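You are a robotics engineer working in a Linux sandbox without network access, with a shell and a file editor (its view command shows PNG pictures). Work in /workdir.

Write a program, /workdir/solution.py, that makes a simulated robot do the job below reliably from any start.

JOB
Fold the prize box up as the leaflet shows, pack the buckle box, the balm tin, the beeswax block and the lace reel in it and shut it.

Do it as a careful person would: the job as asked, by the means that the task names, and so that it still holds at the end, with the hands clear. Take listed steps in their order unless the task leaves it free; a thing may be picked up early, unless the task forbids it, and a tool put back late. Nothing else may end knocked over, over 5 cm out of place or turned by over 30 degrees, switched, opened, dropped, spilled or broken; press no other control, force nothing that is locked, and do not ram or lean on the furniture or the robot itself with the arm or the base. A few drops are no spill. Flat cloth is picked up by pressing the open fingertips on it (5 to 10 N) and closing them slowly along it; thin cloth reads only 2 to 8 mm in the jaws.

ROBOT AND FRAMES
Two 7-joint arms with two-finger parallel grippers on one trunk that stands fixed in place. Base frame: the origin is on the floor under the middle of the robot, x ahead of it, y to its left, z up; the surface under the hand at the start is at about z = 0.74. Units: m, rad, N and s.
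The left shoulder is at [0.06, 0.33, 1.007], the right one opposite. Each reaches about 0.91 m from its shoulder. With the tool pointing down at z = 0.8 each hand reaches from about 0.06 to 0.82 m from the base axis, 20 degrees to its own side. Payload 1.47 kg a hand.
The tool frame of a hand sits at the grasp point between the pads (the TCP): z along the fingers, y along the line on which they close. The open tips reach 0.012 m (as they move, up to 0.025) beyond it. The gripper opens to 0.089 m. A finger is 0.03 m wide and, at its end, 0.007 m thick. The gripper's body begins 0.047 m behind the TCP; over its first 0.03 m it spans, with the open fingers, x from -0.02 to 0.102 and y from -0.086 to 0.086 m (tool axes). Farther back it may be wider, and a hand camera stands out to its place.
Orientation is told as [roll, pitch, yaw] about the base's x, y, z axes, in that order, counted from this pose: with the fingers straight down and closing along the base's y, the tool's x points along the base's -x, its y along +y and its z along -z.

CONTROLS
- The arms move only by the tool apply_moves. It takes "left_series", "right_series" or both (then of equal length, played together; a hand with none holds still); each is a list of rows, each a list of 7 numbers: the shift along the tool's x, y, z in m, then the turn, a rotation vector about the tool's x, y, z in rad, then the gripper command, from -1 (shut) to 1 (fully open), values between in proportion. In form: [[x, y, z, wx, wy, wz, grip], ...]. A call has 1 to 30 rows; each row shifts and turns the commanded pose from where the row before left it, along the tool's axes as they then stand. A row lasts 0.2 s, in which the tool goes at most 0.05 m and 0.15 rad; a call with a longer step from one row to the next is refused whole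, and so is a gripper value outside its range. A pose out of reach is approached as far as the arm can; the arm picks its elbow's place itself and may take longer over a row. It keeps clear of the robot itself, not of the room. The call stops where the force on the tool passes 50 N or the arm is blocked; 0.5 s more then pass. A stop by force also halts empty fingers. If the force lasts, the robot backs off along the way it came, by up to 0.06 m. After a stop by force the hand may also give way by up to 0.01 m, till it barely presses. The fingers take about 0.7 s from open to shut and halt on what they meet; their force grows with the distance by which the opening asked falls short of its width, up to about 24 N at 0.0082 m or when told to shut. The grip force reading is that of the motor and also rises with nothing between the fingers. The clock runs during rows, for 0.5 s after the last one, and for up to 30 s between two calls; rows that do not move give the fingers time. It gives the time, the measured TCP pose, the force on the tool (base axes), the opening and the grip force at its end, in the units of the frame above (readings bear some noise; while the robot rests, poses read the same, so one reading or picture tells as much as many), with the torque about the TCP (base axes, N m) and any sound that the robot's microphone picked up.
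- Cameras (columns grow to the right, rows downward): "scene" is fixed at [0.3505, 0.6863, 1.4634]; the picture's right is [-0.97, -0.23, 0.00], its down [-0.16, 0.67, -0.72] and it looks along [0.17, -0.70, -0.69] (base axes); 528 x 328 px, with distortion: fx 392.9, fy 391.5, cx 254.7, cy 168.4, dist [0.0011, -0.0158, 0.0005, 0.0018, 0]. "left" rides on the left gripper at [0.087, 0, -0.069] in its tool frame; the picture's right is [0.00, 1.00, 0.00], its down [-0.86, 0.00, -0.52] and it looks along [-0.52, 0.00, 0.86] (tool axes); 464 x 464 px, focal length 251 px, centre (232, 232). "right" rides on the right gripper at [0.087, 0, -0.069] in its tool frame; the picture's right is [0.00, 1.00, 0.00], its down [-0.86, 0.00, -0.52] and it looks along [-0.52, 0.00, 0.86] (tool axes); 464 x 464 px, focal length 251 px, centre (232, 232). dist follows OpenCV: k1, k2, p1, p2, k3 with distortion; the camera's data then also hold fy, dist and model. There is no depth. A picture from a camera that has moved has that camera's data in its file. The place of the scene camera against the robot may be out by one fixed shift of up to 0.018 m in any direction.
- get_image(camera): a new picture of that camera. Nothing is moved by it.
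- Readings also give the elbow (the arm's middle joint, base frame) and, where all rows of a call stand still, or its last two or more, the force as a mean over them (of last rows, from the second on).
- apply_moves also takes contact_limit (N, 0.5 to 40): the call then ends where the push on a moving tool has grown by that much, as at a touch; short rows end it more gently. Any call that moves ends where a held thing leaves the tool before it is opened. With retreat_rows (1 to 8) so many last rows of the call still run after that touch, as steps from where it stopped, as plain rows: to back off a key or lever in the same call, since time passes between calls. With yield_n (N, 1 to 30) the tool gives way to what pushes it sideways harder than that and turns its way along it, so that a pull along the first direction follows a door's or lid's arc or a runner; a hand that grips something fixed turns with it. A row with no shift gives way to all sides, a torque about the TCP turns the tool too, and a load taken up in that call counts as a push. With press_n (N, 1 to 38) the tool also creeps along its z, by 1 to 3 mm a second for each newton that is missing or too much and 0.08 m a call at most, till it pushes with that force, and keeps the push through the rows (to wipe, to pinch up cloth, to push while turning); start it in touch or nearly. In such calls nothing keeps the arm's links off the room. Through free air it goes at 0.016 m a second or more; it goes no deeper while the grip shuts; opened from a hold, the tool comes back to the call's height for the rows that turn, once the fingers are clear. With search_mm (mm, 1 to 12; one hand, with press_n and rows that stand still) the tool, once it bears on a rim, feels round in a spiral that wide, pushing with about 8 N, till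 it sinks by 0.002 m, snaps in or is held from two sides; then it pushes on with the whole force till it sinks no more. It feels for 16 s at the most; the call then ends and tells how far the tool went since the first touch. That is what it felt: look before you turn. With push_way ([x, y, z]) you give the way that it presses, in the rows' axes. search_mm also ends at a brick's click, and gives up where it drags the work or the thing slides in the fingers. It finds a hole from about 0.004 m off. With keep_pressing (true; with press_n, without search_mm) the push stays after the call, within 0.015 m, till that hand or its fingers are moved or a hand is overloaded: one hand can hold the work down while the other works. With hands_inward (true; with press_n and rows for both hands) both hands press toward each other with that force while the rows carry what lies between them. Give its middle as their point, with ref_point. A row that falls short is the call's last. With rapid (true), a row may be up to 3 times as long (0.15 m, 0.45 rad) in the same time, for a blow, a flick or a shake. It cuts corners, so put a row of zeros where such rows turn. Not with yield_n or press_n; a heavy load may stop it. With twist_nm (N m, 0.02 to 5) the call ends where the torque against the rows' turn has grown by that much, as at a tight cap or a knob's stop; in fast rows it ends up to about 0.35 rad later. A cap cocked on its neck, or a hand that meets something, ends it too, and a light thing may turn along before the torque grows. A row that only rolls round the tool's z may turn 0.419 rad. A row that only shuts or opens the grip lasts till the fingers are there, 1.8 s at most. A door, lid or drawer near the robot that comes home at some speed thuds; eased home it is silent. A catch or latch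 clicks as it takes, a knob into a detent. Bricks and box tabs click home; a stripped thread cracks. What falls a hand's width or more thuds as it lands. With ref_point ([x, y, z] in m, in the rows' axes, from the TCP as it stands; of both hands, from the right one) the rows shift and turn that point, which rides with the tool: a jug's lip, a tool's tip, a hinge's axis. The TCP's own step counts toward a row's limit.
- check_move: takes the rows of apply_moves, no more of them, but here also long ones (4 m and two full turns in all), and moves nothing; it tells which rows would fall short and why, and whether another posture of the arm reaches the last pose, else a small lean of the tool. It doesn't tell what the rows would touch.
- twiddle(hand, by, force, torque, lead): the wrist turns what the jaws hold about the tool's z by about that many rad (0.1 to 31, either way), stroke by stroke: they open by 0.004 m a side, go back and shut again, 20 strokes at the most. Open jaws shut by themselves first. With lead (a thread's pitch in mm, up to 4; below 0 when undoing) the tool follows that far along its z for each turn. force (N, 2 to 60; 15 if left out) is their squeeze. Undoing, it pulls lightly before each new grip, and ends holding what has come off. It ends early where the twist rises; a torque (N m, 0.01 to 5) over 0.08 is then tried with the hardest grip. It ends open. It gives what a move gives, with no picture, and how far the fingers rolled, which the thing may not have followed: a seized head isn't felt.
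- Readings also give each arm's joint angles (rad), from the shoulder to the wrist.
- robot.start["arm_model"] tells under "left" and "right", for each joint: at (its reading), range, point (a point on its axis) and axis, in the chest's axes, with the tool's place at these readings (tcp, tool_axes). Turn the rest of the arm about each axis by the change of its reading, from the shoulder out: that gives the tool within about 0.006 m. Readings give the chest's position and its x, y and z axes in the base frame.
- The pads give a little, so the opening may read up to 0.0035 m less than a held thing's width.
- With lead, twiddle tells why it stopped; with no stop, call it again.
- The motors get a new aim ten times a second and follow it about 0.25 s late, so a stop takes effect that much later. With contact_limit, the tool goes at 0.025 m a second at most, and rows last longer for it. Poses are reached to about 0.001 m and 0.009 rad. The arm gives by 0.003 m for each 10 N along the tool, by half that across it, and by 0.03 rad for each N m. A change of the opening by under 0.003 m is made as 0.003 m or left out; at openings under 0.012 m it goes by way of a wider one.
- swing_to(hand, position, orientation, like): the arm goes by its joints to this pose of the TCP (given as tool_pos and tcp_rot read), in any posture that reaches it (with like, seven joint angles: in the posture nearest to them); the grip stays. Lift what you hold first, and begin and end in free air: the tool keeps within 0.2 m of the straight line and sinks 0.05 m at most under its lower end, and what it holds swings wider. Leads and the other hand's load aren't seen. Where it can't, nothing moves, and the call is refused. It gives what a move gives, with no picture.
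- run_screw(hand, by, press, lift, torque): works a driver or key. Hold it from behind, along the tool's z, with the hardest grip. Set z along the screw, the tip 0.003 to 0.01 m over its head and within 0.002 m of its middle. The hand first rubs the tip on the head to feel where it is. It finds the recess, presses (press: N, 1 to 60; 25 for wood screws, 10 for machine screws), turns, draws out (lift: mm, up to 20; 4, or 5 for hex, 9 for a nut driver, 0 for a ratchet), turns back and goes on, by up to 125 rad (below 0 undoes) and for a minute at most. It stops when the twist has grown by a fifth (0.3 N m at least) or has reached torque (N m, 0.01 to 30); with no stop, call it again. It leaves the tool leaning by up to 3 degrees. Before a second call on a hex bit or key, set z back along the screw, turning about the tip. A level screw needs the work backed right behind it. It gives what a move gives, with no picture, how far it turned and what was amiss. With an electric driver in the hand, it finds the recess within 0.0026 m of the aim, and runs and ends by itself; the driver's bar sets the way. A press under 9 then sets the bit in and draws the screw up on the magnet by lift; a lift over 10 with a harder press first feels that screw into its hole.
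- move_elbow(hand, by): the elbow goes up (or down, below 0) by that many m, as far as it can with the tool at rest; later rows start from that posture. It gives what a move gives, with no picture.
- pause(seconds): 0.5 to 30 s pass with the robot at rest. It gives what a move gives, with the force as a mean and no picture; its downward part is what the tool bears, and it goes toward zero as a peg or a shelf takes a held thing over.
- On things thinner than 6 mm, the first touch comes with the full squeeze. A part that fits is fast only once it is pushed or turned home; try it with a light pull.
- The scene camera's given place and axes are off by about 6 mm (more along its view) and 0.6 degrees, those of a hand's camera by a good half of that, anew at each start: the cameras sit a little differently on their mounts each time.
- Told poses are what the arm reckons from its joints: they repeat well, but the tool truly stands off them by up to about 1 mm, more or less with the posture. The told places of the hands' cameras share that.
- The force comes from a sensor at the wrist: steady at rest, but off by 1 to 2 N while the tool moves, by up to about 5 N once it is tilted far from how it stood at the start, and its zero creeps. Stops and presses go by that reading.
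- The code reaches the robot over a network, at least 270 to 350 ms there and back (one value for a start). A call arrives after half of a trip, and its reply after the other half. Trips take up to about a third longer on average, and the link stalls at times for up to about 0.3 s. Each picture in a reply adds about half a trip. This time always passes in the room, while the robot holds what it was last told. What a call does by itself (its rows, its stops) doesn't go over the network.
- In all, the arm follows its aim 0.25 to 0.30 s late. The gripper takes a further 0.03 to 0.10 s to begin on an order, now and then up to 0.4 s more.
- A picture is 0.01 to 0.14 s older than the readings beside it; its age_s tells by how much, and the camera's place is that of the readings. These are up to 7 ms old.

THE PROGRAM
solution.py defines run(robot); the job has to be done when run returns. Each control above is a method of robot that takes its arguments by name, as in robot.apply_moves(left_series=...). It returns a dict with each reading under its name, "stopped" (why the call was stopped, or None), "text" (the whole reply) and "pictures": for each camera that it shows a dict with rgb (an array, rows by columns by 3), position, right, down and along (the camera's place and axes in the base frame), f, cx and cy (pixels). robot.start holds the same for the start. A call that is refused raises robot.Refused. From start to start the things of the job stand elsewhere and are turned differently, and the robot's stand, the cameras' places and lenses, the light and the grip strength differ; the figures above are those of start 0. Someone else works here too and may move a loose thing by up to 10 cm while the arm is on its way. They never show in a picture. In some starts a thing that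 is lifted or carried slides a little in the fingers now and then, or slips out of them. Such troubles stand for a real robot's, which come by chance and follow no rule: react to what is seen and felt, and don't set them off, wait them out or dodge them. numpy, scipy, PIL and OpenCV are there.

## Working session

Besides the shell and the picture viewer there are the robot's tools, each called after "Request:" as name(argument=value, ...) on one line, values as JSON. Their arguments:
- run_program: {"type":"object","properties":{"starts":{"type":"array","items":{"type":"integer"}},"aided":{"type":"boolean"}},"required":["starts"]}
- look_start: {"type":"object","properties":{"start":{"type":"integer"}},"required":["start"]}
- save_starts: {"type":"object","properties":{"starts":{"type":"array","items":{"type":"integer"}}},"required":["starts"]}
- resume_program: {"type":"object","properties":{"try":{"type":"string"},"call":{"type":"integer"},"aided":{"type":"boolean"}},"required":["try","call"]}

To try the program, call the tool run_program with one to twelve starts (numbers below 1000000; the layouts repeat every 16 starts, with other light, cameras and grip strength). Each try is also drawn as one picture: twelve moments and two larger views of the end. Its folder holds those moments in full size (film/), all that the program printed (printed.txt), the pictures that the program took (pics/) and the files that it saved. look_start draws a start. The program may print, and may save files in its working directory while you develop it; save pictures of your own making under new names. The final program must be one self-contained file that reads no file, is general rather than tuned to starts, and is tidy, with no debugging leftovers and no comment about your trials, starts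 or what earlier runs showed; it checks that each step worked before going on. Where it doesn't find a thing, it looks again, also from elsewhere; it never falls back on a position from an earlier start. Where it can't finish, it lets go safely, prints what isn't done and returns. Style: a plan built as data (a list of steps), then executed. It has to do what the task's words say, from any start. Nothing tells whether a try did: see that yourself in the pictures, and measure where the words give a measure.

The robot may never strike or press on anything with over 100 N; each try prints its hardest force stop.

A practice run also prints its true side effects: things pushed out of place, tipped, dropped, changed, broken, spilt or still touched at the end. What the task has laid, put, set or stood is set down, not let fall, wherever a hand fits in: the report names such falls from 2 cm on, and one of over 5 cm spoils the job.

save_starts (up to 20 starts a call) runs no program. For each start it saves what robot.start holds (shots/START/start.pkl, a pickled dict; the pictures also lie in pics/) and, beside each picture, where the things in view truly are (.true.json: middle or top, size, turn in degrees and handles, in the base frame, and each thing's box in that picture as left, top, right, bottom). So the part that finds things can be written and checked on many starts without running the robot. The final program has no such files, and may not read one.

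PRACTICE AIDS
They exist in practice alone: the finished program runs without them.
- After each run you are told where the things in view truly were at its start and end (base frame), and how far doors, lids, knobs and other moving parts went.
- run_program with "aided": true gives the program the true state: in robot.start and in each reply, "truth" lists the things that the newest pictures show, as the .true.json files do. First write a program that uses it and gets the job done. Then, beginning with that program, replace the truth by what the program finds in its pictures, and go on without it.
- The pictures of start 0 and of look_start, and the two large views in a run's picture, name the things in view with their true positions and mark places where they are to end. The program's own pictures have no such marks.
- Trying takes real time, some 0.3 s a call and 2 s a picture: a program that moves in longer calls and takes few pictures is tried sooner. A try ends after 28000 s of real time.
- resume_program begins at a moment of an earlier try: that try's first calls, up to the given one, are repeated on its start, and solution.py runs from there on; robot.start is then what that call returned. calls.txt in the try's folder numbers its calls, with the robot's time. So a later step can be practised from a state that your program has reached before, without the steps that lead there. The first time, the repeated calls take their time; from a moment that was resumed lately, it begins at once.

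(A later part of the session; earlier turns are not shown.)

```bash
cd /workdir && cat src/skills.py
```

```text
ACROSS = {"left": 450, "right": 90}     # headings at which the jaws close along the box's x
ALONG = {"left": 540, "right": 0}       # and along its y, with the camera away from the other hand
FRONT, BACK = (0, -76.5), (0, 76.5)     # hinges of the base
GRIP = (0, -73.2)                       # middle of the rolled front


def skin(hinge, out, *panels, off=0.0):
    """Follows (length, fold) pairs from a hinge on the table; gives the point on the outer face and its normal."""
    point, angle = vec(*hinge[:2], 1.5), 0.0
    for length, fold in panels:
        angle += fold
        point = point + length * (cos(angle) * way(out) + sin(angle) * UP)
    normal = sin(angle) * way(out) - cos(angle) * UP
    return point + (1.5 + off) * normal, normal


def around(place, heading, lean, width, opening):
    """Fingers that far open round a thing of that width which lies at the place."""
    return Frame(*place[:2], 0).pose(UP * (place[2] - TABLE + 4 + SIDE * sin(lean)), heading, -lean * way(heading),
                                     grip_for(opening), by=(0, 0, tips_beyond(width)))


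class Hands:
    """What the hands can do to the box and the things, wherever the eyes last saw them."""

    def __init__(self, arms, eyes):
        self.arms, self.eyes, self.move = arms, eyes, arms.move
        self.bent, self.curled = {}, False

    @property
    def frame(self):
        return self.eyes.box.frame

    def angle(self, panel):
        return self.eyes.box.angles[panel]

    def expect(self, angles):
        """Tells the eyes how these panels should now stand, and that they may spring."""
        self.eyes.box = self.eyes.box.folded(angles)
        self.eyes.loose = list(dict.fromkeys(self.eyes.loose + list(angles)))

    def travel(self, hand, goal, z=None):
        return self.arms.travel(hand, goal, z or max(self.eyes.box.top + 25, 130))

    def press(self, poses, forces, **meanwhile):
        """Sets shut fingers down on the card and has them push with these forces."""
        arms = self.arms
        self.move({**meanwhile, **{hand: self.travel(hand, pose) + at(30, pose.moved(25 * UP)) + at(8, pose.moved(5 * UP))
                                   for hand, pose in poses.items()}})
        wanted = {hand: arms.force(hand)[2] + forces[hand] for hand in poses}
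        deeper = {hand: 5 + forces[hand] / 5 for hand in poses}
        for _ in range(6):
            self.move({hand: at(4, arms.pose[hand].moved(-mm * UP)) for hand, mm in deeper.items()})
            lack = {hand: wanted[hand] - arms.force(hand)[2] for hand in poses}
            if all(lack[hand] < 0.15 * forces[hand] for hand in poses):
                break
            deeper = {hand: np.clip(lack[hand] / (2.5 if lack[hand] > 0 else 7), -3, 6) for hand in poses}

    def hold(self, hand, spot, lean, heading, force, **meanwhile):
        self.press({hand: self.frame.touch((*spot, 3), UP, heading, lean)}, {hand: force}, **meanwhile)

    def drag(self, places):
        """Slides the open blank along under a finger tip of each hand, as far apart as they can reach."""
        places = places[abs(places[:, 2] - places[0, 2]) < 72]
        middle, stands = Frame(*places[len(places) // 2]), {}
        spots = {"left": [(-80, -66), (-30, -20), (-30, 30)], "right": [(76, 258), (60, 210), (50, 160)]}
        for hand in HANDS:
            for spot, lean in product(spots[hand], range(8, 26, 2)):
                heading = outward(hand, middle.point((*spot, 0))) - middle.yaw
                stands[hand] = (*spot, 3), UP, heading, -lean * way(heading)
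                if stretch(hand, placed(places, [spot - WRIST * sin(lean) * way(heading)[:2]])).max() < 0:
                    break
        self.press({hand: self.frame.touch(*stand) for hand, stand in stands.items()}, {"left": 6, "right": 16})
        sunk = {hand: self.arms.pose[hand].tip - self.frame.touch(*stand).tip for hand, stand in stands.items()}
        self.move({hand: at(1e3, *[Frame(*place).touch(*stand).moved(sunk[hand]) for place in paced(places)])
                   for hand, stand in stands.items()})
        self.eyes.box = Box(Frame(*places[-1]), self.eyes.box.angles)
        self.move({hand: at(4, self.arms.pose[hand].at_height(12)) for hand in HANDS})

    def pinch(self, hand, spot, heading, **meanwhile):
        """Takes the box by the standing wall at that spot."""
        pose = self.frame.pose((*spot, 18), heading, grip=grip_for(36))
        self.move({hand: self.travel(hand, pose) + at(20, pose), **meanwhile})
        self.move({hand: at(5, pose.but(grip=grip_for(18)), *[pose.but(grip=-1)] * 3)})
        if not 0.5 < self.arms.width(hand) < 14:
            raise Trouble("the wall is not between the fingers")

    def unpinch(self, hand):
        pose = self.arms.pose[hand].but(grip=grip_for(36))
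        self.move({hand: at(5, pose, pose, pose) + at(25, pose.at_height(75))})

    def slide(self, places):
        """Slides the box along by its front wall or its left side, or drags it while neither of them stands."""
        if self.angle("inner wall") == 90:
            spot, heading = GRIP, ALONG["left"]
        elif self.angle("left side") > 70:
            spot, heading = (-91.5, 0), ACROSS["left"]
        else:
            return self.drag(places)
        self.pinch("left", spot, heading, right=self.travel("right", Pose((330, -480, TABLE + 200), 45)))
        self.move({"left": at(1e3, *[Frame(*place).pose((*spot, 18.5), heading) for place in paced(places)])}, laden=True)
        self.eyes.box = Box(Frame(*places[-1]), self.eyes.box.angles)
        self.unpinch("left")

    def catch(self, hand, pad, edge, out, push, holder, lying):
        """Feels with the outer pad for the edge of a panel while the other hand holds the box.

        Gives how far out of its place the edge was felt, and how far beyond it the pad is now aimed."""
        arms, u, other = self.arms, way(out), OTHER[hand]
        start = pad(edge + 8 * u)
        self.hold(other, *holder, **{hand: self.travel(hand, start) + at(30, start.moved(25 * UP))})
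        arms.tare(hand)
        width = (start.grip + 1) * 44.35
        held, outwards = arms.pose[other].moved(arms.force(other) * (1, 1, 0) / 2.6), self.frame.axes @ u
        self.move({hand: at(8, start.moved(7 * UP)) + at(3, start), other: at(2, held)})
        edge, aim, felt = edge + UP * max(0, arms.force(hand)[2] - 4) / 3.3, -2.0, 0.0
        for tries in range(6 if lying else 2):
            self.move({hand: at(3, *[pad(edge + 8 * u)] * (tries == 0), pad(edge + aim * u)),
                       other: at(2, held.moved(0.25 * max(felt, 0) * outwards))})
            felt = arms.force(hand) @ outwards
            if felt > push * (0.9 - 0.05 * tries):
                bite = (arms.measured(hand).tip - arms.pose[hand].tip) @ outwards + (arms.width(hand) - width) / 2
                self.felt(aim + bite, bite)
                return aim + bite, bite
            aim -= np.clip(0.6 * (push - felt), 1, 5)
        if lying:
            raise Trouble("no edge was felt")
        return 0.0, 5.0

    def felt(self, *a):
        pass

    def fold(self, panel, hand, heading, hinge, length, push, holder, top, seconds):
        """Turns a lying panel up with the open fingers, then bends it over to `top` so that it stays standing."""
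        frame, out, hinge = self.frame, PANELS[panel][2], vec(*hinge, 0)

        def pad(p, width=50, lean=4.5):
            return frame.pad(p, heading, out, width, lean)

        def under(angle, r, width=50):
            return pad(skin(hinge, out, (r, angle))[0], width, np.interp(angle, [30, 72, 110], [4.5, 18, 24]))

        def arc(end):
            return at(5, *[under(a, length - np.interp(a, [50, 72], [bite, 4])) for a in np.linspace(5, end, 9)])

        if self.angle(panel) < 58:
            edge = hinge + length * way(out) - UP
            shift, bite = self.catch(hand, pad, edge, out, push, holder, self.angle(panel) < 10)
            hinge, edge, r = hinge + shift * way(out), edge + shift * way(out), length - 12
            for _ in range(3):      # a first lift by friction leaves the edge high enough to get under it
                self.move({hand: arc(50) + at(8, under(36, length + 5), pad(edge + 6 * way(out) + 6 * UP))
                           + at(3, pad(edge + 3 * way(out)), pad(edge - bite * way(out)))})
                self.move({hand: arc(72)})
                if np.linalg.norm(self.arms.force(hand)) > 1.6:
                    break
                bite += 1.5
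            else:
                raise Trouble("the " + panel + " slips off the finger")
            self.move({hand: at(5, under(78, r))})
            self.move({hand: at(8, *[under(a, r, np.interp(a, [80, 120], [50, 26])) for a in (85, 95, 105, 115)])
                       + at(10, under(100, r + 6, 26), under(85, length + 3, 26), under(80, length + 15, 26))})
            self.move({hand: at(10, self.arms.pose[hand].but(grip=-1))})
        else:
            beside = pad(hinge + (length + 8) * way(out)).but(grip=-1)
            self.hold(OTHER[hand], *holder, **{hand: self.travel(hand, beside)})
        self.crease(hand, heading, hinge, out, length - 10, top, seconds)

    def crease(self, hand, heading, hinge, out, r, top, seconds):
        """Bends a panel over with the shut fingers till their reading shows that it is at `top`, and keeps it there."""
        frame, angles = self.frame, np.arange(60, 180, 0.25)

        def behind(angle, off=0):
            return frame.touch(*skin(hinge, out, (r, angle), off=off), heading,
                               way(out) * np.interp(angle, [90, 160], [22, 8]))

        def reached():
            pose = self.arms.measured(hand)
            nose = frame.local(pose.tip + NOSE @ pose.axes.T) - hinge - 1.5 * UP
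            return np.interp(-1.2, [min(nose @ (sin(a) * way(out) - cos(a) * UP)) for a in angles], angles)

        aim = top + 4
        self.move({hand: self.travel(hand, behind(38, 6), 62) + at(20, behind(38, 6))})
        self.move({hand: at(10, *map(behind, np.linspace(50, top - 12, 8))) + at(3, behind(aim))})
        for _ in range(5):
            self.arms.pause(2)
            short = top - reached()
            self.felt(aim, top - short)
            if short < 1.5:
                break
            aim += min(4, 0.7 * short)
            self.move({hand: at(2, behind(aim))})
        self.arms.pause(seconds)
        self.move({hand: at(12, *map(behind, np.linspace(top, 64, 8)[1:])) + at(20, behind(55, 6), behind(55, 6).at_height(75))})

    def further(self, panel, goal, first):
        """How far to bend a panel for it to rest at the goal: `first` at first, then more by what is lacking."""
        before = self.bent.get(panel)
        top = before + 1.2 * (goal - self.angle(panel)) if before and self.angle(panel) > 55 else before or first
        self.bent[panel] = min(top, 172)
        return self.bent[panel]

    def raise_side(self, hand):
        s, panel = SIGN[hand], hand + " side"
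        self.fold(panel, hand, ACROSS[hand], (91.5 * s, 0), 49, 17, ((-20 * s, 0), (-22 * s, 0, 0), ALONG[OTHER[hand]], 34),
                  self.further(panel, 91, 152), 6)
        self.expect({panel: 91, hand + " front ear": -20, hand + " back ear": -20})

    def turn_ears(self, hand):
        """Sweeps both ears of a side round, from outside, with the shut fingers upright."""
        s, frame = SIGN[hand], self.frame

        def behind(end, angle, off=0):
            along, normal = vec(-s * sin(angle), end * cos(angle), 0), vec(s * cos(angle), end * sin(angle), 0)
            p = 36 * along + np.clip(3 * normal, -1, 1) * (SIDE, 13, 0)
            p += normal * (abs(normal) @ (SIDE, 13, 0) + 1.5 + off - p @ normal)
            return frame.pose(p + (92 * s, 73.2 * end, 14), ALONG[hand])

        ears = {end: hand + name for end, name in ((1, " back ear"), (-1, " front ear")) if self.angle(hand + name) < EARS}
        self.hold(OTHER[hand], (-30 * s, 0), (-18 * s, 0, 0), ALONG[OTHER[hand]], 12,
                  **{hand: self.travel(hand, behind(max(ears), -35, 14))})
        for end, ear in ears.items():
            self.move({hand: self.travel(hand, behind(end, -35, 14)) + at(25, behind(end, -35, 14))})
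            self.move({hand: at(12, *[behind(end, a) for a in np.linspace(-35, 152, 14)])})
            self.arms.pause(3)
            self.move({hand: at(20, *[behind(end, a) for a in (130, 110, 90, 70, 60)]) + at(30, behind(end, 60).at_height(75))})
            self.eyes.box = self.eyes.box.folded({ear: 83})

    def square(self):
        """Nudges both sides upright, since their ears drag on the card."""
        def beside(hand, angle, off=0):
            return self.frame.touch(*skin((91.5 * SIGN[hand], 0), OUT[hand], (40, angle), off=off), ALONG[hand],
                                    14 * way(OUT[hand]))

        self.move({h: self.travel(h, beside(h, 60, 8)) + at(25, beside(h, 60, 8)) for h in HANDS})
        self.move({h: at(6, beside(h, 75), *[beside(h, 90)] * 3) for h in HANDS})
        self.move({h: at(10, beside(h, 70, 4)) + at(25, beside(h, 70, 4).at_height(80)) for h in HANDS})

    def lift_front(self, holder):
        """Takes the front by its edge, which overhangs the table, stands it up and starts the fold at its top."""
        frame = self.frame

        def pad(p, width=56):
            return frame.pad(p, 180, 270, width, 13)

        shift, _ = self.catch("right", pad, vec(0, -178, -3), 270, 9, holder, self.angle("front wall") < 6)
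        hinge = (0, -76 - shift)

        def outer(wall, top, inner, r):
            return skin(hinge, 270, (49, wall), (6.7, top), (r, inner))[0]

        self.move({"right": at(6, *[pad(outer(wall, bend, bend, 46) - 3 * vec(0, -cos(wall), 1 + sin(wall)))
                                    for wall, bend in ((3, 3), (8, 7), (14, 10), (25, 11), (40, 11), (55, 11))])})
        self.move({"right": at(8, pad(outer(68, 6, 5, 36)), pad(outer(82, 6, 5, 36), 50))})
        self.move({"right": at(6, *[pad(outer(*k, 36), 40) for k in ((90, 8, 7), (92, 20, 10), (92, 35, 9), (92, 50, 8))])})
        self.arms.pause(1)
        if np.linalg.norm(self.arms.force("right")) < 2:
            raise Trouble("the front slips off the finger")
        self.move({"right": at(12, *[pad(outer(*k), 40) for k in ((80, 35, 3, 38), (60, 25, 2, 42), (52, 22, 2, 60))])})
        self.move({"right": at(10, self.arms.pose["right"].but(grip=-1))})
        self.expect({"front wall": 52, "wall top": 25})
        return hinge

    def lock_front(self):
        """Rolls the front over the ears and down inside, and pushes it home till its tabs click into the base."""
        arms, frame, back = self.arms, self.frame, self.frame.axes[:, 1]
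        holder, hinge, pushes = ((22, 48), 27 * way(135), 495, 34), FRONT, [0]
        roll = [(46, 15, 0, 35, 6), (65, 28, 3), (85, 36, 6), (90, 50, 8), (90, 80, 10), (90, 90, 35)]
        curled = self.curled or self.angle("wall top") > 45
        if curled:                      # the finger has to stay near the top till the ears hold the curl
            roll = [(20, 60, 35, 15, 6), (50, 60, 35, 15), (90, 80, 10, 5, 2), (90, 90, 20, 10), (90, 90, 35, 22), (90, 90, 45)]
        self.square()
        if self.angle("front wall") < 30 and not curled:
            hinge = self.lift_front(holder)
        else:
            self.hold("left", *holder)

        def on(wall, top, inner, r=35, off=0):
            lean = np.interp(wall + top + inner, [100, 180, 220], [16, 4, -2])
            return frame.touch(*skin((33, hinge[1]), 270, (49, wall), (6.7, top), (r, inner), off=off), 270, lean * way(270))

        def gap():
            return frame.local(arms.measured("right").tip)[1] - hinge[1]

        held = arms.pose["left"]
        self.move({"right": self.travel("right", on(*roll[0]), 125) + at(20, on(*roll[0]))})
        self.move({"right": at(5, *[on(*k) for k in roll[1:] + [(90, 90, 55, 42), (90, 90, 66, 44)]])})
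        with suppress(Trouble):         # the jolt with which the wall snaps through may end a call
            for i in range(16):
                pushes.append(arms.force("right") @ back)
                if pushes[-1] > 36 or gap() < 23 or "click" in arms.reply["text"]:
                    break
                rise = 0.7 * np.clip(TABLE + 5 + 0.45 * i - arms.measured("right").tip[2], -3, 3) - 0.3
                share = min(pushes[-1] / 2 + 1, 13) + arms.force("left") @ back         # the table bears the rest
                self.move({"right": at(3, arms.pose["right"].moved(-3 * back + rise * UP)),
                           "left": at(3, arms.pose["left"].moved(np.clip(share / 2, -3, 3) * back))})
        self.curled |= max(pushes) > 3
        if not arms.clicks and (gap() > 31 or max(pushes) < 3):
            raise Trouble("the inner wall does not go home")
        self.move({"right": at(2, arms.pose["right"].at_height(-3)), "left": at(1, arms.pose["left"])})
        self.move({"right": at(3, arms.measured("right").at_height(-1).moved(-4 * back)), "left": at(1, held)})
        seat = frame.touch((-68, frame.local(arms.measured("right").tip)[1] - 19.5, 53), UP, ALONG["left"], (-28, 0, 0))
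        self.move({"left": self.travel("left", seat.moved(100 * back), 85) + at(30, seat.at_height(85), seat.moved(14 * UP))
                   + at(4, seat.moved(-3 * UP))})
        for _ in range(6):
            if arms.force("left")[2] < 28:
                self.move({"left": at(3, arms.pose["left"].moved(-3 * UP))})
        self.move({"left": at(8, seat.at_height(85)), "right": at(2, arms.measured("right").moved(8 * back + 3 * UP))})
        self.eyes.box, self.eyes.loose = self.eyes.box.folded(LOCKED), []

    def behind_lid(self, wall, lid, off=0, r=120):
        """Shut fingers against the outside of the lid: a wedge under its end while it is low, else on its face."""
        lean = (0, np.interp(wall + lid, [50, 100, 170], [38, 25, 12]), 0)
        if wall + lid < 52:
            return self.frame.pose(skin(BACK, 90, (49.5, wall), (144.5, lid))[0] + (0, off, 0), 180, lean,
                                   by=(0, -13, -23))
        return self.frame.touch(*skin(BACK, 90, (49.5, wall), (r, lid), off=off), 180, lean)

    def raise_back(self):
        """Stands the tray on its back wall, which bends that upright, and sets it down again."""
        def tipped(angle):
            point, _ = skin(BACK, 270, (149.7, angle), off=-18.5)
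            return self.frame.pose(point - min(2, angle / 5) * UP, 180, (0, angle, 0))

        self.pinch("right", GRIP, 180, left=self.travel("left", self.eyes.aside("left")))
        self.move({"right": at(15, *map(tipped, (5, 10, 20, 30, 45, 60, 75, 90)))}, laden=True)
        self.arms.pause(2)
        self.move({"right": at(25, *map(tipped, (75, 60, 45, 30, 20, 10))) + at(8, tipped(4), tipped(0))}, laden=True)
        self.expect({"back wall": 34})
        self.unpinch("right")

    def lay_back(self):
        """Presses the lid down again, so that its wings and flap can be folded on the table."""
        def inside(wall, off=0):
            point, normal = skin(BACK, 90, (159.5, wall), off=-3 - off)
            return self.frame.touch(point, -normal, 180, (0, -10, 0))

        self.pinch("left", GRIP, ALONG["left"], right=self.travel("right", inside(60, 5), 235))
        self.move({"right": at(25, inside(60, 5)) + at(15, *map(inside, (50, 40, 30, 20, 10, 4))) + at(3, inside(0, -1))})
        self.arms.pause(8)
        self.move({"right": at(20, inside(0, 140))})
        self.expect({"back wall": 6})
        self.unpinch("left")

    def raise_wing(self, hand):
        s, panel = SIGN[hand], hand + " wing"
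        self.fold(panel, hand, ACROSS[hand], (87 * s, 212), 39, 17, ((-20 * s, 205), (-22 * s, 0, 0), ALONG[OTHER[hand]], 34),
                  self.further(panel, 94, 155), 6)
        self.expect({panel: 93})

    def raise_flap(self):
        self.fold("flap", "right", 180, (0, 269), 40, 17, ((0, 190), (0, -24, 0), ALONG["left"], 34),
                  self.further("flap", 70, 125), 2)
        self.expect({"flap": 70})

    def finger_room(self, thing, places, heading, opening):
        """The room that is left round the fingers when they stand that far open at these places."""
        fingers = places[..., None, :] + [side * (opening / 2 + 5) * way(heading + 90) + along * way(heading)
                                          for side in (-1, 1) for along in (-10, 0, 10)]
        room = np.minimum(self.eyes.from_walls(fingers), self.eyes.from_others(fingers, thing))
        if places[..., 2].max() < TABLE + 2:        # it lies on the bare table, maybe beside the board
            room = np.minimum(room, np.maximum(self.eyes.ground.room(fingers[..., :2]), 0) + 3)
        return room.min(-1) - 6

    def grasp(self, thing, seen):
        """The best way to take the thing: the hand's heading and lean, the width that it grips and its opening."""
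        out, ways = outward("left", seen.place), []
        for angle, lean, spare in product(range(0, 360, 15 if thing.round else 90), range(0, 28, 2), (24, 16, 8)):
            heading, across = wrap(seen.yaw + 90 + angle, out), not thing.round and angle % 180 > 0
            width, wrist = thing.size[int(across)], seen.place - WRIST * sin(lean) * way(heading)
            opening = min(88, width + spare)
            if abs(heading - 360) < 115 and abs(heading - out) < 150 and stretch("left", wrist[None, :2]) < 0:
                cramped = max(0, 3 - self.finger_room(thing, seen.place, heading, opening))
                ways.append((lean + 12 * across + 5 * cramped - 0.5 * spare + 0.02 * abs(heading - 400),
                             heading, lean, width, opening))
        if not ways:
            raise Trouble("the " + thing.name + " is out of reach")
        return min(ways)[1:]

    def topple(self, thing, heading, lean):
        """Presses lightly on a thing that stands on edge or leans, and draws it over to where there is more room."""
        eyes, seen = self.eyes, self.eyes.things[thing]
        sides = np.array([way(seen.yaw + 90), way(seen.yaw - 90)])
        beside = seen.place + sides[:, None] * vec(20, 35, 50)[:, None]
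        side = sides[np.minimum(eyes.from_walls(beside), eyes.from_others(beside, thing)).min(1).argmax()]
        pose = Pose(seen.place + 3 * side + 18 * UP, heading, -lean * way(heading))
        self.move({"left": self.travel("left", pose, 100) + at(15, pose.at_height(82))})
        if self.move({"left": at(4, pose)}, contact_limit=2):
            eyes.empty.append(seen.place)
        else:
            top = self.arms.pose["left"].moved(-3 * UP)
            over = top.moved(36 * side - 4 * UP)
            self.move({"left": at(2, top) + at(3, over) + at(20, over.at_height(90))})

    def pick(self, thing):
        """Takes the thing between the left fingers; gives their lean and its width."""
        arms, eyes = self.arms, self.eyes
        for height in (80, 150, 150):
            above = eyes.seek(thing)
            heading, lean, width, _ = self.grasp(thing, eyes.things[thing])
            if eyes.things[thing].miss > ODD:
                self.topple(thing, heading, lean)
                raise Trouble("the " + thing.name + " did not lie flat")
            self.move({"left": self.travel("left", around(eyes.things[thing].place, heading, lean, width, 88), height)})
            seen = eyes.pinpoint(thing, (above, eyes.view("left")))
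            self.felt(*(seen.miss, seen.place[2] - TABLE, *self.grasp(thing, seen)) if seen else (99,))
            if seen:
                break
        else:
            raise Trouble("the " + thing.name + " is not where it was seen")
        heading, lean, width, opening = self.grasp(thing, seen)
        pose = around(seen.place, heading, lean, width, opening)
        self.move({"left": self.travel("left", pose, 80) + at(15, pose.moved(30 * UP))})
        if not self.move({"left": at(5, pose)}, contact_limit=6) and arms.pose["left"].tip[2] > pose.tip[2] + 10:
            raise Trouble("the fingers met something on their way down")
        now = thing.find(eyes.view("left"), lambda place: seen.place[2] - TABLE)
        self.felt(*(now.miss, *(now.place - seen.place) @ pose.axes) if now else (99,))
        if now and np.linalg.norm(now.place - seen.place) > 12:
            raise Trouble("the " + thing.name + " has been moved")
        pose = arms.pose["left"].but(grip=grip_for(width - 10))
        self.move({"left": at(5, pose.but(grip=grip_for(width + 5)), pose, pose, pose)})
        if eyes.in_tray(seen.place):
            eyes.things[thing] = None
        if abs(arms.width("left") - width) > 5:
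            raise Trouble("the " + thing.name + " is not between the fingers")
        return lean, width

    def free_spot(self, thing, heading, opening):
        """The thing's spot in the tray, shifted a little if it or the fingers lack room there."""
        shifts = np.array(list(product(range(-8, 9), range(-8, 9), [0])))
        spots = self.frame.point(shifts + (*thing.spot, 3))
        body = spots[:, None] + thing.body(self.frame.yaw)
        room = np.min([self.eyes.from_walls(body).min(1) - 7, self.eyes.from_others(body, thing).min(1),
                       self.finger_room(thing, spots, heading, opening)], 0)
        return spots[(np.minimum(room, 4) - 0.1 * np.linalg.norm(shifts, axis=1)).argmax()]

    def pack(self, thing):
        """Carries the thing to its spot, lowers it till it bears and lets it go."""
        lean, width = self.pick(thing)
        heading = self.frame.yaw + (540 if width < thing.size[0] else 450 if lean else 630)
        pose = around(self.free_spot(thing, heading, width + 7), heading, lean, width, width - 10)
        try:
            self.move({"left": self.travel("left", pose, 80) + at(15, pose.moved(30 * UP))}, laden=True)
            for _ in range(2):
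                if self.arms.measured("left").tip[2] > pose.tip[2] + 5:
                    self.move({"left": at(4, pose.moved(-8 * UP))}, laden=True, contact_limit=3)
        except Trouble:
            self.eyes.fell[thing] = place = self.arms.pose["left"].at_height(0).tip
            self.eyes.things[thing] = Sighting(ODD, place, 0)
            raise
        self.eyes.fell.pop(thing, None)
        pose = self.arms.pose["left"].but(grip=grip_for(width + 7))
        self.move({"left": at(3, pose, pose, pose) + at(20, pose.at_height(90))})

    def shut(self):
        """The right hand brings the lid over; the left steadies the box and tucks the flap in behind the front wall."""
        arms, frame = self.arms, self.frame

        def front(z, off=0, y=-78):
            return frame.touch((0, y - off, z), vec(0, -1, 0), 630, (0, -25, 0))

        def flap(lid, fold, r=31, off=0):
            return frame.touch(*skin(BACK, 90, (49.5, 90), (143, lid), (r, fold), off=off), 630, (0, -25, 0))

        def lid(wall, fold):
            return self.behind_lid(wall, fold, r=np.interp(fold, [10, 50], [120, 75]))

        first = self.behind_lid(min(30, self.angle("back wall") - 3), 2, 20)
        self.move({"right": self.travel("right", first, 215) + at(25, first),
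                   "left": self.travel("left", front(40, 8), 90) + at(25, front(40, 8)) + at(4, front(40, 0.5))})
        self.move({"right": at(12, *[lid(*k) for k in ((32, 2), (45, 4), (60, 6), (75, 8), (88, 8), (91, 15), (92, 22),
                                                       (92, 30), (92, 38), (92, 46), (91, 54), (90, 62))])})
        ready = flap(62, 55, 31, 6)
        self.move({"left": at(12, front(40, 32), front(40, 32).at_height(ready.tip[2] - TABLE + 3), ready)})
        for tucks in (((62, 65), (62, 78)), ((62, 90), (63, 100)), ((66, 104, 29), (70, 104, 25))):
            self.move({"left": at(4, *[flap(*k) for k in tucks]), "right": at(3, lid(90, tucks[-1][0]))})
        self.move({"right": at(2, lid(90, 78)), "left": at(3, front(67, 0, -64))})
        self.move({"left": at(6, front(67, 14), front(46, 14), front(46, 0.5))})
        self.move({"right": at(2, lid(90, 84), lid(90, 88), lid(90, 91.5))})
        arms.pause(6)
        self.move({"right": at(4, arms.pose["right"].moved(20 * UP)), "left": at(6, front(46, 15))})
        self.eyes.box = self.eyes.box.folded({"front wall": 90, "wall top": 90})
        self.expect({"back wall": 88, "lid": 91})

    def let_go(self):
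        """Opens the fingers a little where they hold something, and draws both hands back along their tools."""
        arms = self.arms
        if arms.width("left") > 25 and arms.pose["left"].grip < grip_for(arms.width("left") - 4):
            self.move({"left": at(5, arms.pose["left"].at_height(0))}, laden=True, contact_limit=3)
        poses = {hand: arms.measured(hand) for hand in HANDS}
        for hand, pose in poses.items():
            if pose.grip < grip_for(arms.width(hand) - 1):
                poses[hand] = pose.but(grip=min(1.0, grip_for(arms.width(hand) + 16)))
        self.move({hand: at(3, pose, pose, pose) + at(10, pose.moved(-pose.axes[:, 2] * max(0, TABLE + 90 - pose.tip[2])))
                   for hand, pose in poses.items()})

    def withdraw(self):
        """Lets go and takes the hands to their own sides, one at a time, as far as each can."""
        with suppress(Trouble, self.arms.robot.Refused):
            self.let_go()
        for hand in ("left", "right", "left"):
            goal = self.eyes.aside(hand).but(grip=self.arms.pose[hand].grip)
            with suppress(Trouble, self.arms.robot.Refused):
                self.move({hand: self.travel(hand, goal)}, contact_limit=15)
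            with suppress(self.arms.robot.Refused):
                self.arms.unwind(hand, goal)
```

```bash
cd /workdir && cat src/job.py src/dev.py src/route.py
```

```text
EARS = 55       # an ear turned this far is pushed the rest of the way by its wall
Step = namedtuple("Step", "name station act done states")


def fold_step(name, station, act, wanted, tried=range(0, 126, 5)):
    """A step that is done when the panels rest within the wanted angles."""
    return Step(name, station, act, lambda eyes: all(low <= eyes.box.angles[panel] <= high
                                                     for panel, (low, high) in wanted.items()),
                [[{panel: angle} for angle in tried] for panel in wanted])


def pack_step(thing):
    return Step("pack the " + thing.name, LID_RIGHT, lambda hands: hands.pack(thing), lambda eyes: eyes.packed(thing), [])


PLAN = [
    *[fold_step(f"fold up the {h} side", FRONT_NEAR, lambda hands, h=h: hands.raise_side(h), {h + " side": (84, 110)})
      for h in HANDS],
    *[fold_step(f"turn in the {h} ears", FRONT_NEAR, lambda hands, h=h: hands.turn_ears(h),
                {h + " front ear": (EARS, 110), h + " back ear": (EARS, 110)}, range(-30, 91, 6)) for h in HANDS],
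    Step("roll the front over and lock its tabs", AT_EDGE, Hands.lock_front,
         lambda eyes: eyes.box.angles["inner wall"] == 90 and eyes.arms.clicks > 0,
         [[LOCKED] + [{"front wall": wall, "wall top": top, "inner wall": inner, "left front ear": 86, "right front ear": 86}
                      for wall in range(0, 73, 8) for top, inner in ((0, 0), (25, 0), (57, 35))]]),
    fold_step("raise the back wall", LID_RIGHT, Hands.raise_back, {"back wall": (18, 90)}, range(0, 70, 3)),
    fold_step("lay the lid back", LID_RIGHT, Hands.lay_back, {"back wall": (-5, 13)}, range(0, 50, 3)),
    *[fold_step(f"fold up the {h} wing", LID_FAR, lambda hands, h=h: hands.raise_wing(h), {h + " wing": (88, 115)})
      for h in ("right", "left")],
    fold_step("fold up the flap", LID_RIGHT, Hands.raise_flap, {"flap": (58, 100)}),
    fold_step("raise the lid", LID_RIGHT, Hands.raise_back, {"back wall": (18, 90)}, range(0, 70, 3)),
    *map(pack_step, THINGS),
    Step("shut the lid", LID_RIGHT, Hands.shut,
         lambda eyes: eyes.box.covered and eyes.lid_angle() > 173,
         [[{"back wall": wall, "lid": lid} for wall in range(0, 91, 10) for lid in range(0, 91, 10)]]),
]


class Job:
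    def __init__(self, robot):
        self.arms = Arms(robot)
        self.eyes = Eyes(self.arms)
        self.hands = Hands(self.arms, self.eyes)

    def bring(self, station):
        """Slides the box to where the step can be done."""
        eyes = self.eyes
        for _ in range(8):
            goal = station.goal(eyes.ground, eyes.box.frame)
            if goal is None:
                return
            self.hands.slide(route(eyes.ground, eyes.box, goal))
            eyes.look()
        raise Trouble("the box does not come to its place")

    def do(self, step):
        """Tries the step till the pictures show it done."""
        eyes, begun, troubled = self.eyes, False, False
        for _ in range(8):
            try:
                if not eyes.calibrated:
                    eyes.survey()
                elif troubled:
                    eyes.look(step.states if begun else ())
                    if begun and step.done(eyes):
                        return True
                self.bring(step.station)
                if not eyes.calibrated:
                    eyes.calibrate()
                begun, troubled = True, False
                step.act(self.hands)
                eyes.look(step.states)
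                if step.done(eyes):
                    return True
                print(step.name + ": not done yet")
            except (Trouble, self.arms.robot.Refused) as trouble:
                print(f"{step.name}: {trouble}")
                self.hands.withdraw()
                troubled = True
        return False


def run(robot):
    job = Job(robot)
    for i, step in enumerate(PLAN):
        if not job.do(step):
            print("Not done:", "; ".join(left.name for left in PLAN[i:]))
            return


import pickle, zlib, base64, inspect, time
np.set_printoptions(suppress=True,linewidth=200,precision=1)
SH={'right side':'RS','left side':'LS','right front ear':'RFE','left front ear':'LFE','right back ear':'RBE','left back ear':'LBE','front wall':'FW','wall top':'WT','inner wall':'IW','back wall':'BW','lid':'LID','flap':'FL','right wing':'RW','left wing':'LW'}
TN={k:'prize box '+{'flap':'lid flap','right wing':'right lid wing','left wing':'left lid wing'}.get(k,k) for k in SH}
DBG={'job':None,'T':{},'ang':{},'looks':[],'step':'','pics':[],'n':0,'log':open('moves.txt','w')}
KEEP=True; JOINTS=False; GUIDE=False; RESUME=None; UNTIL=99
def _truth(reply):
    for t in reply.get('truth') or []: DBG['T'][t['name']]=t
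def _true_box():
    T=DBG['T']
    if 'prize box' not in T: return None
    t=T['prize box']; return Box(Frame(1000*t['centre'][0],1000*t['centre'][1],wrap(t['yaw'],-130)),{k:T[v]['now'] for k,v in TN.items() if v in T})
def _state():
    b=_true_box(); o=''
    if b is None: return o
    F=DBG['job'].eyes.box.frame; c=F.local(b.frame.origin); o+=f" box({c[0]:.0f},{c[1]:.0f}) {wrap(b.frame.yaw-F.yaw):.0f}/{DBG['T']['prize box'].get('tilt')}"
    for k,v in SH.items():
        if abs(b.angles[k]-DBG['ang'].get(k,0))>=1.5: o+=f" {v}={b.angles[k]:.0f}"; DBG['ang'][k]=b.angles[k]
    return o
def _log(o): DBG['log'].write(o+'\n'); DBG['log'].flush()
def _note(self,part):
    DBG.setdefault('poses',[]).extend((DBG['step'],h,DBG['job'].eyes.box.frame.place,p.tip,p.axes,p.heading) for h in part if part[h] for p in part[h])
    _truth(self.reply); F=DBG['job'].eyes.box.frame
    fr=[f for f in inspect.stack(0)[1:6] if f.function not in('move','_pause','_move')][0]
    o=f"{DBG['n']} {fr.function} t={self.reply['clock']}"
    for h in HANDS:
        f=self.force(h)@F.axes; m=self.measured(h); c=self.pose[h]
        if h in part:
            t=F.local(m.tip); o+=f" {h[0].upper()}({t[0]:.0f},{t[1]:.0f},{t[2]:.0f}) e{np.linalg.norm(m.tip-c.tip):.0f}"
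            if JOINTS or abs(self.reply[h+'_joint angles'][0])>2.2: o+=' q'+','.join(f'{v:.0f}' for v in np.degrees(self.reply[h+'_joint angles']))
            if c.grip>-1 or self.width(h)>1: o+=f" w{self.width(h):.0f}"
        if np.linalg.norm(f)>1.4: o+=f" {h[0]}F({f[0]:.0f},{f[1]:.0f},{f[2]:.0f})"
    notes=' | '.join(l for l in self.reply['text'].split('\n') if not l.startswith(('left_','right_','clock','chest','left joints','right joints','stops so far','force stops so far')))
    notes=notes.replace("the force on the tool changed by as much as was asked; the commanded pose now lies on the row's line, as far along as the tool got",'touch')
    _log(o+_state()+' '+notes[:260])
    if notes and not notes.endswith('touch') and 'click' not in notes: print('   !',fr.function,self.reply['clock'],notes[:200])
Arms.note=_note
_p0=Arms.pause
def _pause(self,seconds): _p0(self,seconds); self.note({})
Arms.pause=_pause
Hands.felt=lambda self,*a:_log('    felt '+' '.join(f'{v:.1f}' if v is not None else 'None' for v in a))
class _Robot:
    def __init__(self,r): self.r=r; self.start=r.start; self.Refused=r.Refused
    def __getattr__(self,k):
        def call(**a):
            out=getattr(self.r,k)(**a); DBG['n']+=1; _truth(out)
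            if k=='get_image':
                p=dict(out['pictures'][a['camera']]); p['rgb']=cv2.imencode('.png',p['rgb'])[1]
                e=DBG['job'].eyes
                DBG['pics'].append(dict(hand=a['camera'],picture=p,mount=e.mounts.get(a['camera']),step=DBG['step'],n=DBG['n'],T=dict(DBG['T']),place=e.box.frame.place,angles=dict(e.box.angles),loose=list(e.loose),by=[f.function for f in inspect.stack(0)[1:6]]))
            return out
        return call
def _looked(self,box,views):
    t=_true_box(); s=box.support(views,2); o=f"  look {DBG['n']} t={self.arms.reply['clock']:.0f} {box.frame.place.round()} s={s[0]/max(s[1],1):.2f}/{s[1]:.0f}"
    locked=t is not None and t.angles['inner wall']>80 and box.angles['inner wall']==90
    keys=[k for k in SH if not(locked and k in LOCKED)]
    if t is not None:
        c=t.frame.local(box.frame.origin); o+=f" err({c[0]:.1f},{c[1]:.1f},{box.frame.yaw-t.frame.yaw:.1f})"
    for k in keys:
        if (t is not None and abs(t.angles[k]-box.angles[k])>6) or abs(box.angles[k]-DBG.setdefault('shown',{}).get(k,0))>3:
            o+=f" {SH[k]}={box.angles[k]:.0f}"+(f"/{t.angles[k]:.0f}" if t is not None else ''); DBG['shown'][k]=box.angles[k]
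    bad=t is not None and (np.hypot(*c[:2])>6 or abs(box.frame.yaw-t.frame.yaw)>2 or any(abs(t.angles[k]-box.angles[k])>(10 if k in self.loose and 'ear' not in k and k!='flap' else 40) for k in keys))
    if GUIDE and bad:
        box.__init__(t.frame,{**t.angles,**(LOCKED if locked else {})}); o+=' GUIDED'
    if bad and views: print(o)
    _log(o)
Eyes.looked=_looked
def _save(job,i):
    e=job.eyes
    S=dict(i=i,pose={h:(p.tip,p.heading,p.lean,p.grip) for h,p in job.arms.pose.items()},zero=job.arms.zero,mounts=e.mounts,place=e.box.frame.place,angles=e.box.angles,loose=e.loose,bent=dict(job.hands.bent),curled=job.hands.curled,clicks=job.arms.clicks,cal=e.calibrated,n=DBG['n'],
           things={t.name:tuple(s) if s else None for t,s in e.things.items()},ground=e.ground and (e.ground.edge,e.ground.map.clip(-120,120).astype(np.int8)))
    open('states.txt','a').write(f"{i} {DBG['n']} "+base64.b64encode(zlib.compress(pickle.dumps(S))).decode()+'\n')
def _load(job):
    S=pickle.loads(zlib.decompress(base64.b64decode(RESUME))); e=job.eyes
    job.arms.pose={h:Pose(*p) for h,p in S['pose'].items()} if KEEP else job.arms.pose; job.arms.zero=S['zero']; e.mounts=S['mounts']; e.box=Box(Frame(*S["place"]),{**S["angles"],**(LOCKED if S["angles"]["inner wall"]==90 else {})}); e.loose=S['loose']; job.hands.bent=S["bent"]; job.hands.curled=S.get("curled",False); job.arms.clicks=S.get('clicks',0); e.calibrated=S['cal']; DBG['n']=S['n']
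    e.things={t:S['things'][t.name] and Sighting(*S['things'][t.name]) for t in THINGS}
    e.ground=Ground.__new__(Ground); e.ground.edge,e.ground.map=S['ground'][0],S['ground'][1].astype(float)
    return S['i']
DROPS=0; _m0=Arms.move; _dropped=[]
def _move(self,paths,laden=False,**o):
    if DROPS and laden and not o and DBG['step'].startswith('pack') and _dropped.count(DBG['step'])<DROPS and inspect.stack(0)[1].function=='pack':
        _dropped.append(DBG['step']); poses=self.sample(paths)['left']; rng=np.random.default_rng(int(abs(poses[0].tip[0])*1000))
        top=[i for i,p in enumerate(poses) if p.tip[2]>TABLE+75]; k=max(1,int(rng.choice(top[-4:] if rng.random()<.6 else top))-1); g=min(1.0,grip_for(self.width('left')+16))
        _m0(self,{'left':at(1e3,*poses[:k],*[p.but(grip=g) for p in poses[k:min(k+3,top[-1]+1)]],poses[min(k+2,top[-1])].but(grip=g))},laden=True)
        raise Trouble('test drop')
    return _m0(self,paths,laden,**o)
Arms.move=_move
_pk0=Hands.pick
def _pick(self,thing):
    t=DBG['T'].get(thing.name)
    if t: _log(f"    true {thing.name} {self.frame.local(1000*np.array(t['centre'])).round()} tilt {t['tilt']} yaw {wrap(t['yaw']-self.frame.yaw):.0f}")
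    return _pk0(self,thing)
Hands.pick=_pick
_i0=Job.__init__; _do0=Job.do; _run0=run
def _init(self,robot):
    _i0(self,robot); DBG['job']=self; DBG['first']=_load(self) if RESUME else 0
def _do(self,step):
    i=[s is step for s in PLAN].index(True)
    if i<DBG['first']: return True
    _save(self,i)
    if i>UNTIL: raise StopIteration
    DBG['step']=step.name; o=f"[{i}] {step.name} (call {DBG['n']})"; _log(o+''.join(' q'+','.join(f'{v:.0f}' for v in np.degrees(self.arms.reply[h+'_joint angles'])) for h in HANDS))
    return _do0(self,step)
Job.__init__=_init; Job.do=_do
def run(robot):
    _truth(robot.start)
    try: _run0(_Robot(robot))
    except StopIteration: pass
    finally: pickle.dump(DBG['pics'],open('pics.pkl','wb')); pickle.dump(DBG.get('poses'),open('poses.pkl','wb'))


def placed(places, points):
    """Where points of the box's frame lie on the table, for many places (x, y, yaw) of the box at once."""
    (x, y), c, s = np.transpose(points), cos(places[..., 2:]), sin(places[..., 2:])
    return np.stack([places[..., :1] + c * x - s * y, places[..., 1:2] + s * x + c * y], -1)


def stretch(hand, wrists):
    return np.linalg.norm(wrists - SHOULDER[hand], axis=-1).max(-1) - REACH


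class Station:
    """How the box has to stand for some steps: its yaw, the room around it and where the wrists must get."""

    def __init__(self, yaws, area, wrists, overhang=None, then=None):
        self.yaws, self.wrists, self.overhang, self.then = yaws, wrists, overhang, then
        rim = np.vstack([np.linspace(a, b, 10, endpoint=False) for a, b in zip(area, area[1:] + area[:1])])
        self.area = np.vstack([rim, 0.5 * rim[::5]])

    def wants(self, ground, places):
        """By how many mm each need is missed at these places."""
        low, _, high = self.yaws
        wants = [-ground.room(placed(places, self.area)).min(-1),
                 ground.edge + 20 - placed(places, PANELS["base"][3])[..., 0].min(-1),
                 4 * np.maximum(low - places[..., 2], places[..., 2] - high)]
        for hand, points in self.wrists.items():
            wrists = placed(places, points)
            wants += [stretch(hand, wrists), NEAREST - np.linalg.norm(wrists - SHOULDER[hand], axis=-1).min(-1),
                      135 - wrists[..., 0].min(-1)]
        if self.overhang:
            wants.append(placed(places, [self.overhang])[..., 0, 0] - ground.edge)
        return np.array(wants)

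    def cost(self, ground, places):
        """Low where all needs are met with some to spare, and if possible those of the next station too."""
        cost = (np.maximum(self.wants(ground, places) + 20, 0) ** 2).sum(0) / 20 + 0.4 * abs(places[:, 2] - self.yaws[1])
        return cost + (0.1 * self.then.cost(ground, places) if self.then else 0)

    def goal(self, ground, frame):
        """The best place for the box, or None if it stands well enough."""
        low, _, high = self.yaws
        places = np.stack(np.meshgrid(np.arange(280, 600, 6.0), np.arange(-400, 120, 8.0), range(low, high, 4)), -1)
        places = places.reshape(-1, 3)
        best = places[(self.cost(ground, places) + 0.05 * np.linalg.norm(places[:, :2] - frame.origin[:2], axis=1)).argmin()]
        return None if self.wants(ground, frame.place).max() < max(0, self.wants(ground, best).max() + 8) else best


def route(ground, box, goal):
    """Places on the way to the goal, bowed so that the box keeps clear of things and stays on the table."""
    start, outline = box.frame.place, box.frame.local(box.marks())[::4, :2]
    s = np.linspace(0, 1, 25)[:, None]
    bows = np.array([(x, y, share * (goal - start)[2]) for x in range(-60, 61, 20) for y in range(-160, 41, 20)
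                     for share in (-0.25, 0, 0.25)])
    ways = start + s * (goal - start) + 4 * s * (1 - s) * bows[:, None]
    wants = [20 - ground.room(placed(ways, outline)).min(-1), ground.edge + 90 - ways[..., 0],
             stretch("left", placed(ways, [(0, -73)]))]
    return ways[((np.maximum(wants, 0) ** 2).sum(0).mean(1) + 0.2 * np.linalg.norm(bows, axis=1)).argmin()]


def paced(places):
    """The same way in even steps, one for each row."""
    steps = abs(np.diff(places, axis=0))
    gone = np.hstack([0, np.cumsum(np.hypot(*steps[:, :2].T) + 3.3 * steps[:, 2] + 1e-6)])
    marks = np.linspace(0, gone[-1], int(gone[-1] / 15) + 2)[1:]
    return np.transpose([np.interp(marks, gone, column) for column in places.T])


AT_EDGE = Station((-126, -90, -70), [(-100, -190), (100, -190), (155, 0), (135, 260), (80, 315), (-80, 315), (-135, 260), (-155, 0)],
                  {"left": [(-165, 0), (-60, 128), (-75, 30)], "right": [(165, 0), (0, -213), (34, -205)]}, overhang=(0, -158))
FRONT_NEAR = Station((-126, -90, -70), [(-165, -140), (0, -190), (165, -140), (165, 140), (135, 260), (80, 315), (-80, 315),
                                        (-135, 260), (-165, 140)],
                     {"left": [(-58, 55), (-60, -105), (-60, 110), (-125, 112)],
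                      "right": [(141, -81), (125, -112), (95, -125), (60, -105), (125, 112)]}, then=AT_EDGE)
LID_FAR = Station((-118, -90, -70), [(-110, -100), (110, -100), (180, 190), (140, 320), (-140, 320), (-180, 190)],
                  {"left": [(-114, 205), (-150, 212), (0, -73)], "right": [(114, 205), (150, 212)]})
LID_RIGHT = Station((-200, -180, -156), [(-110, -125), (110, -125), (140, 250), (40, 370), (-40, 370), (-140, 250)],
                    {"left": [(0, -190), (-45, 35), (76, 90)], "right": [(0, 470), (0, -73), (120, 60), (-110, 300)]})
```

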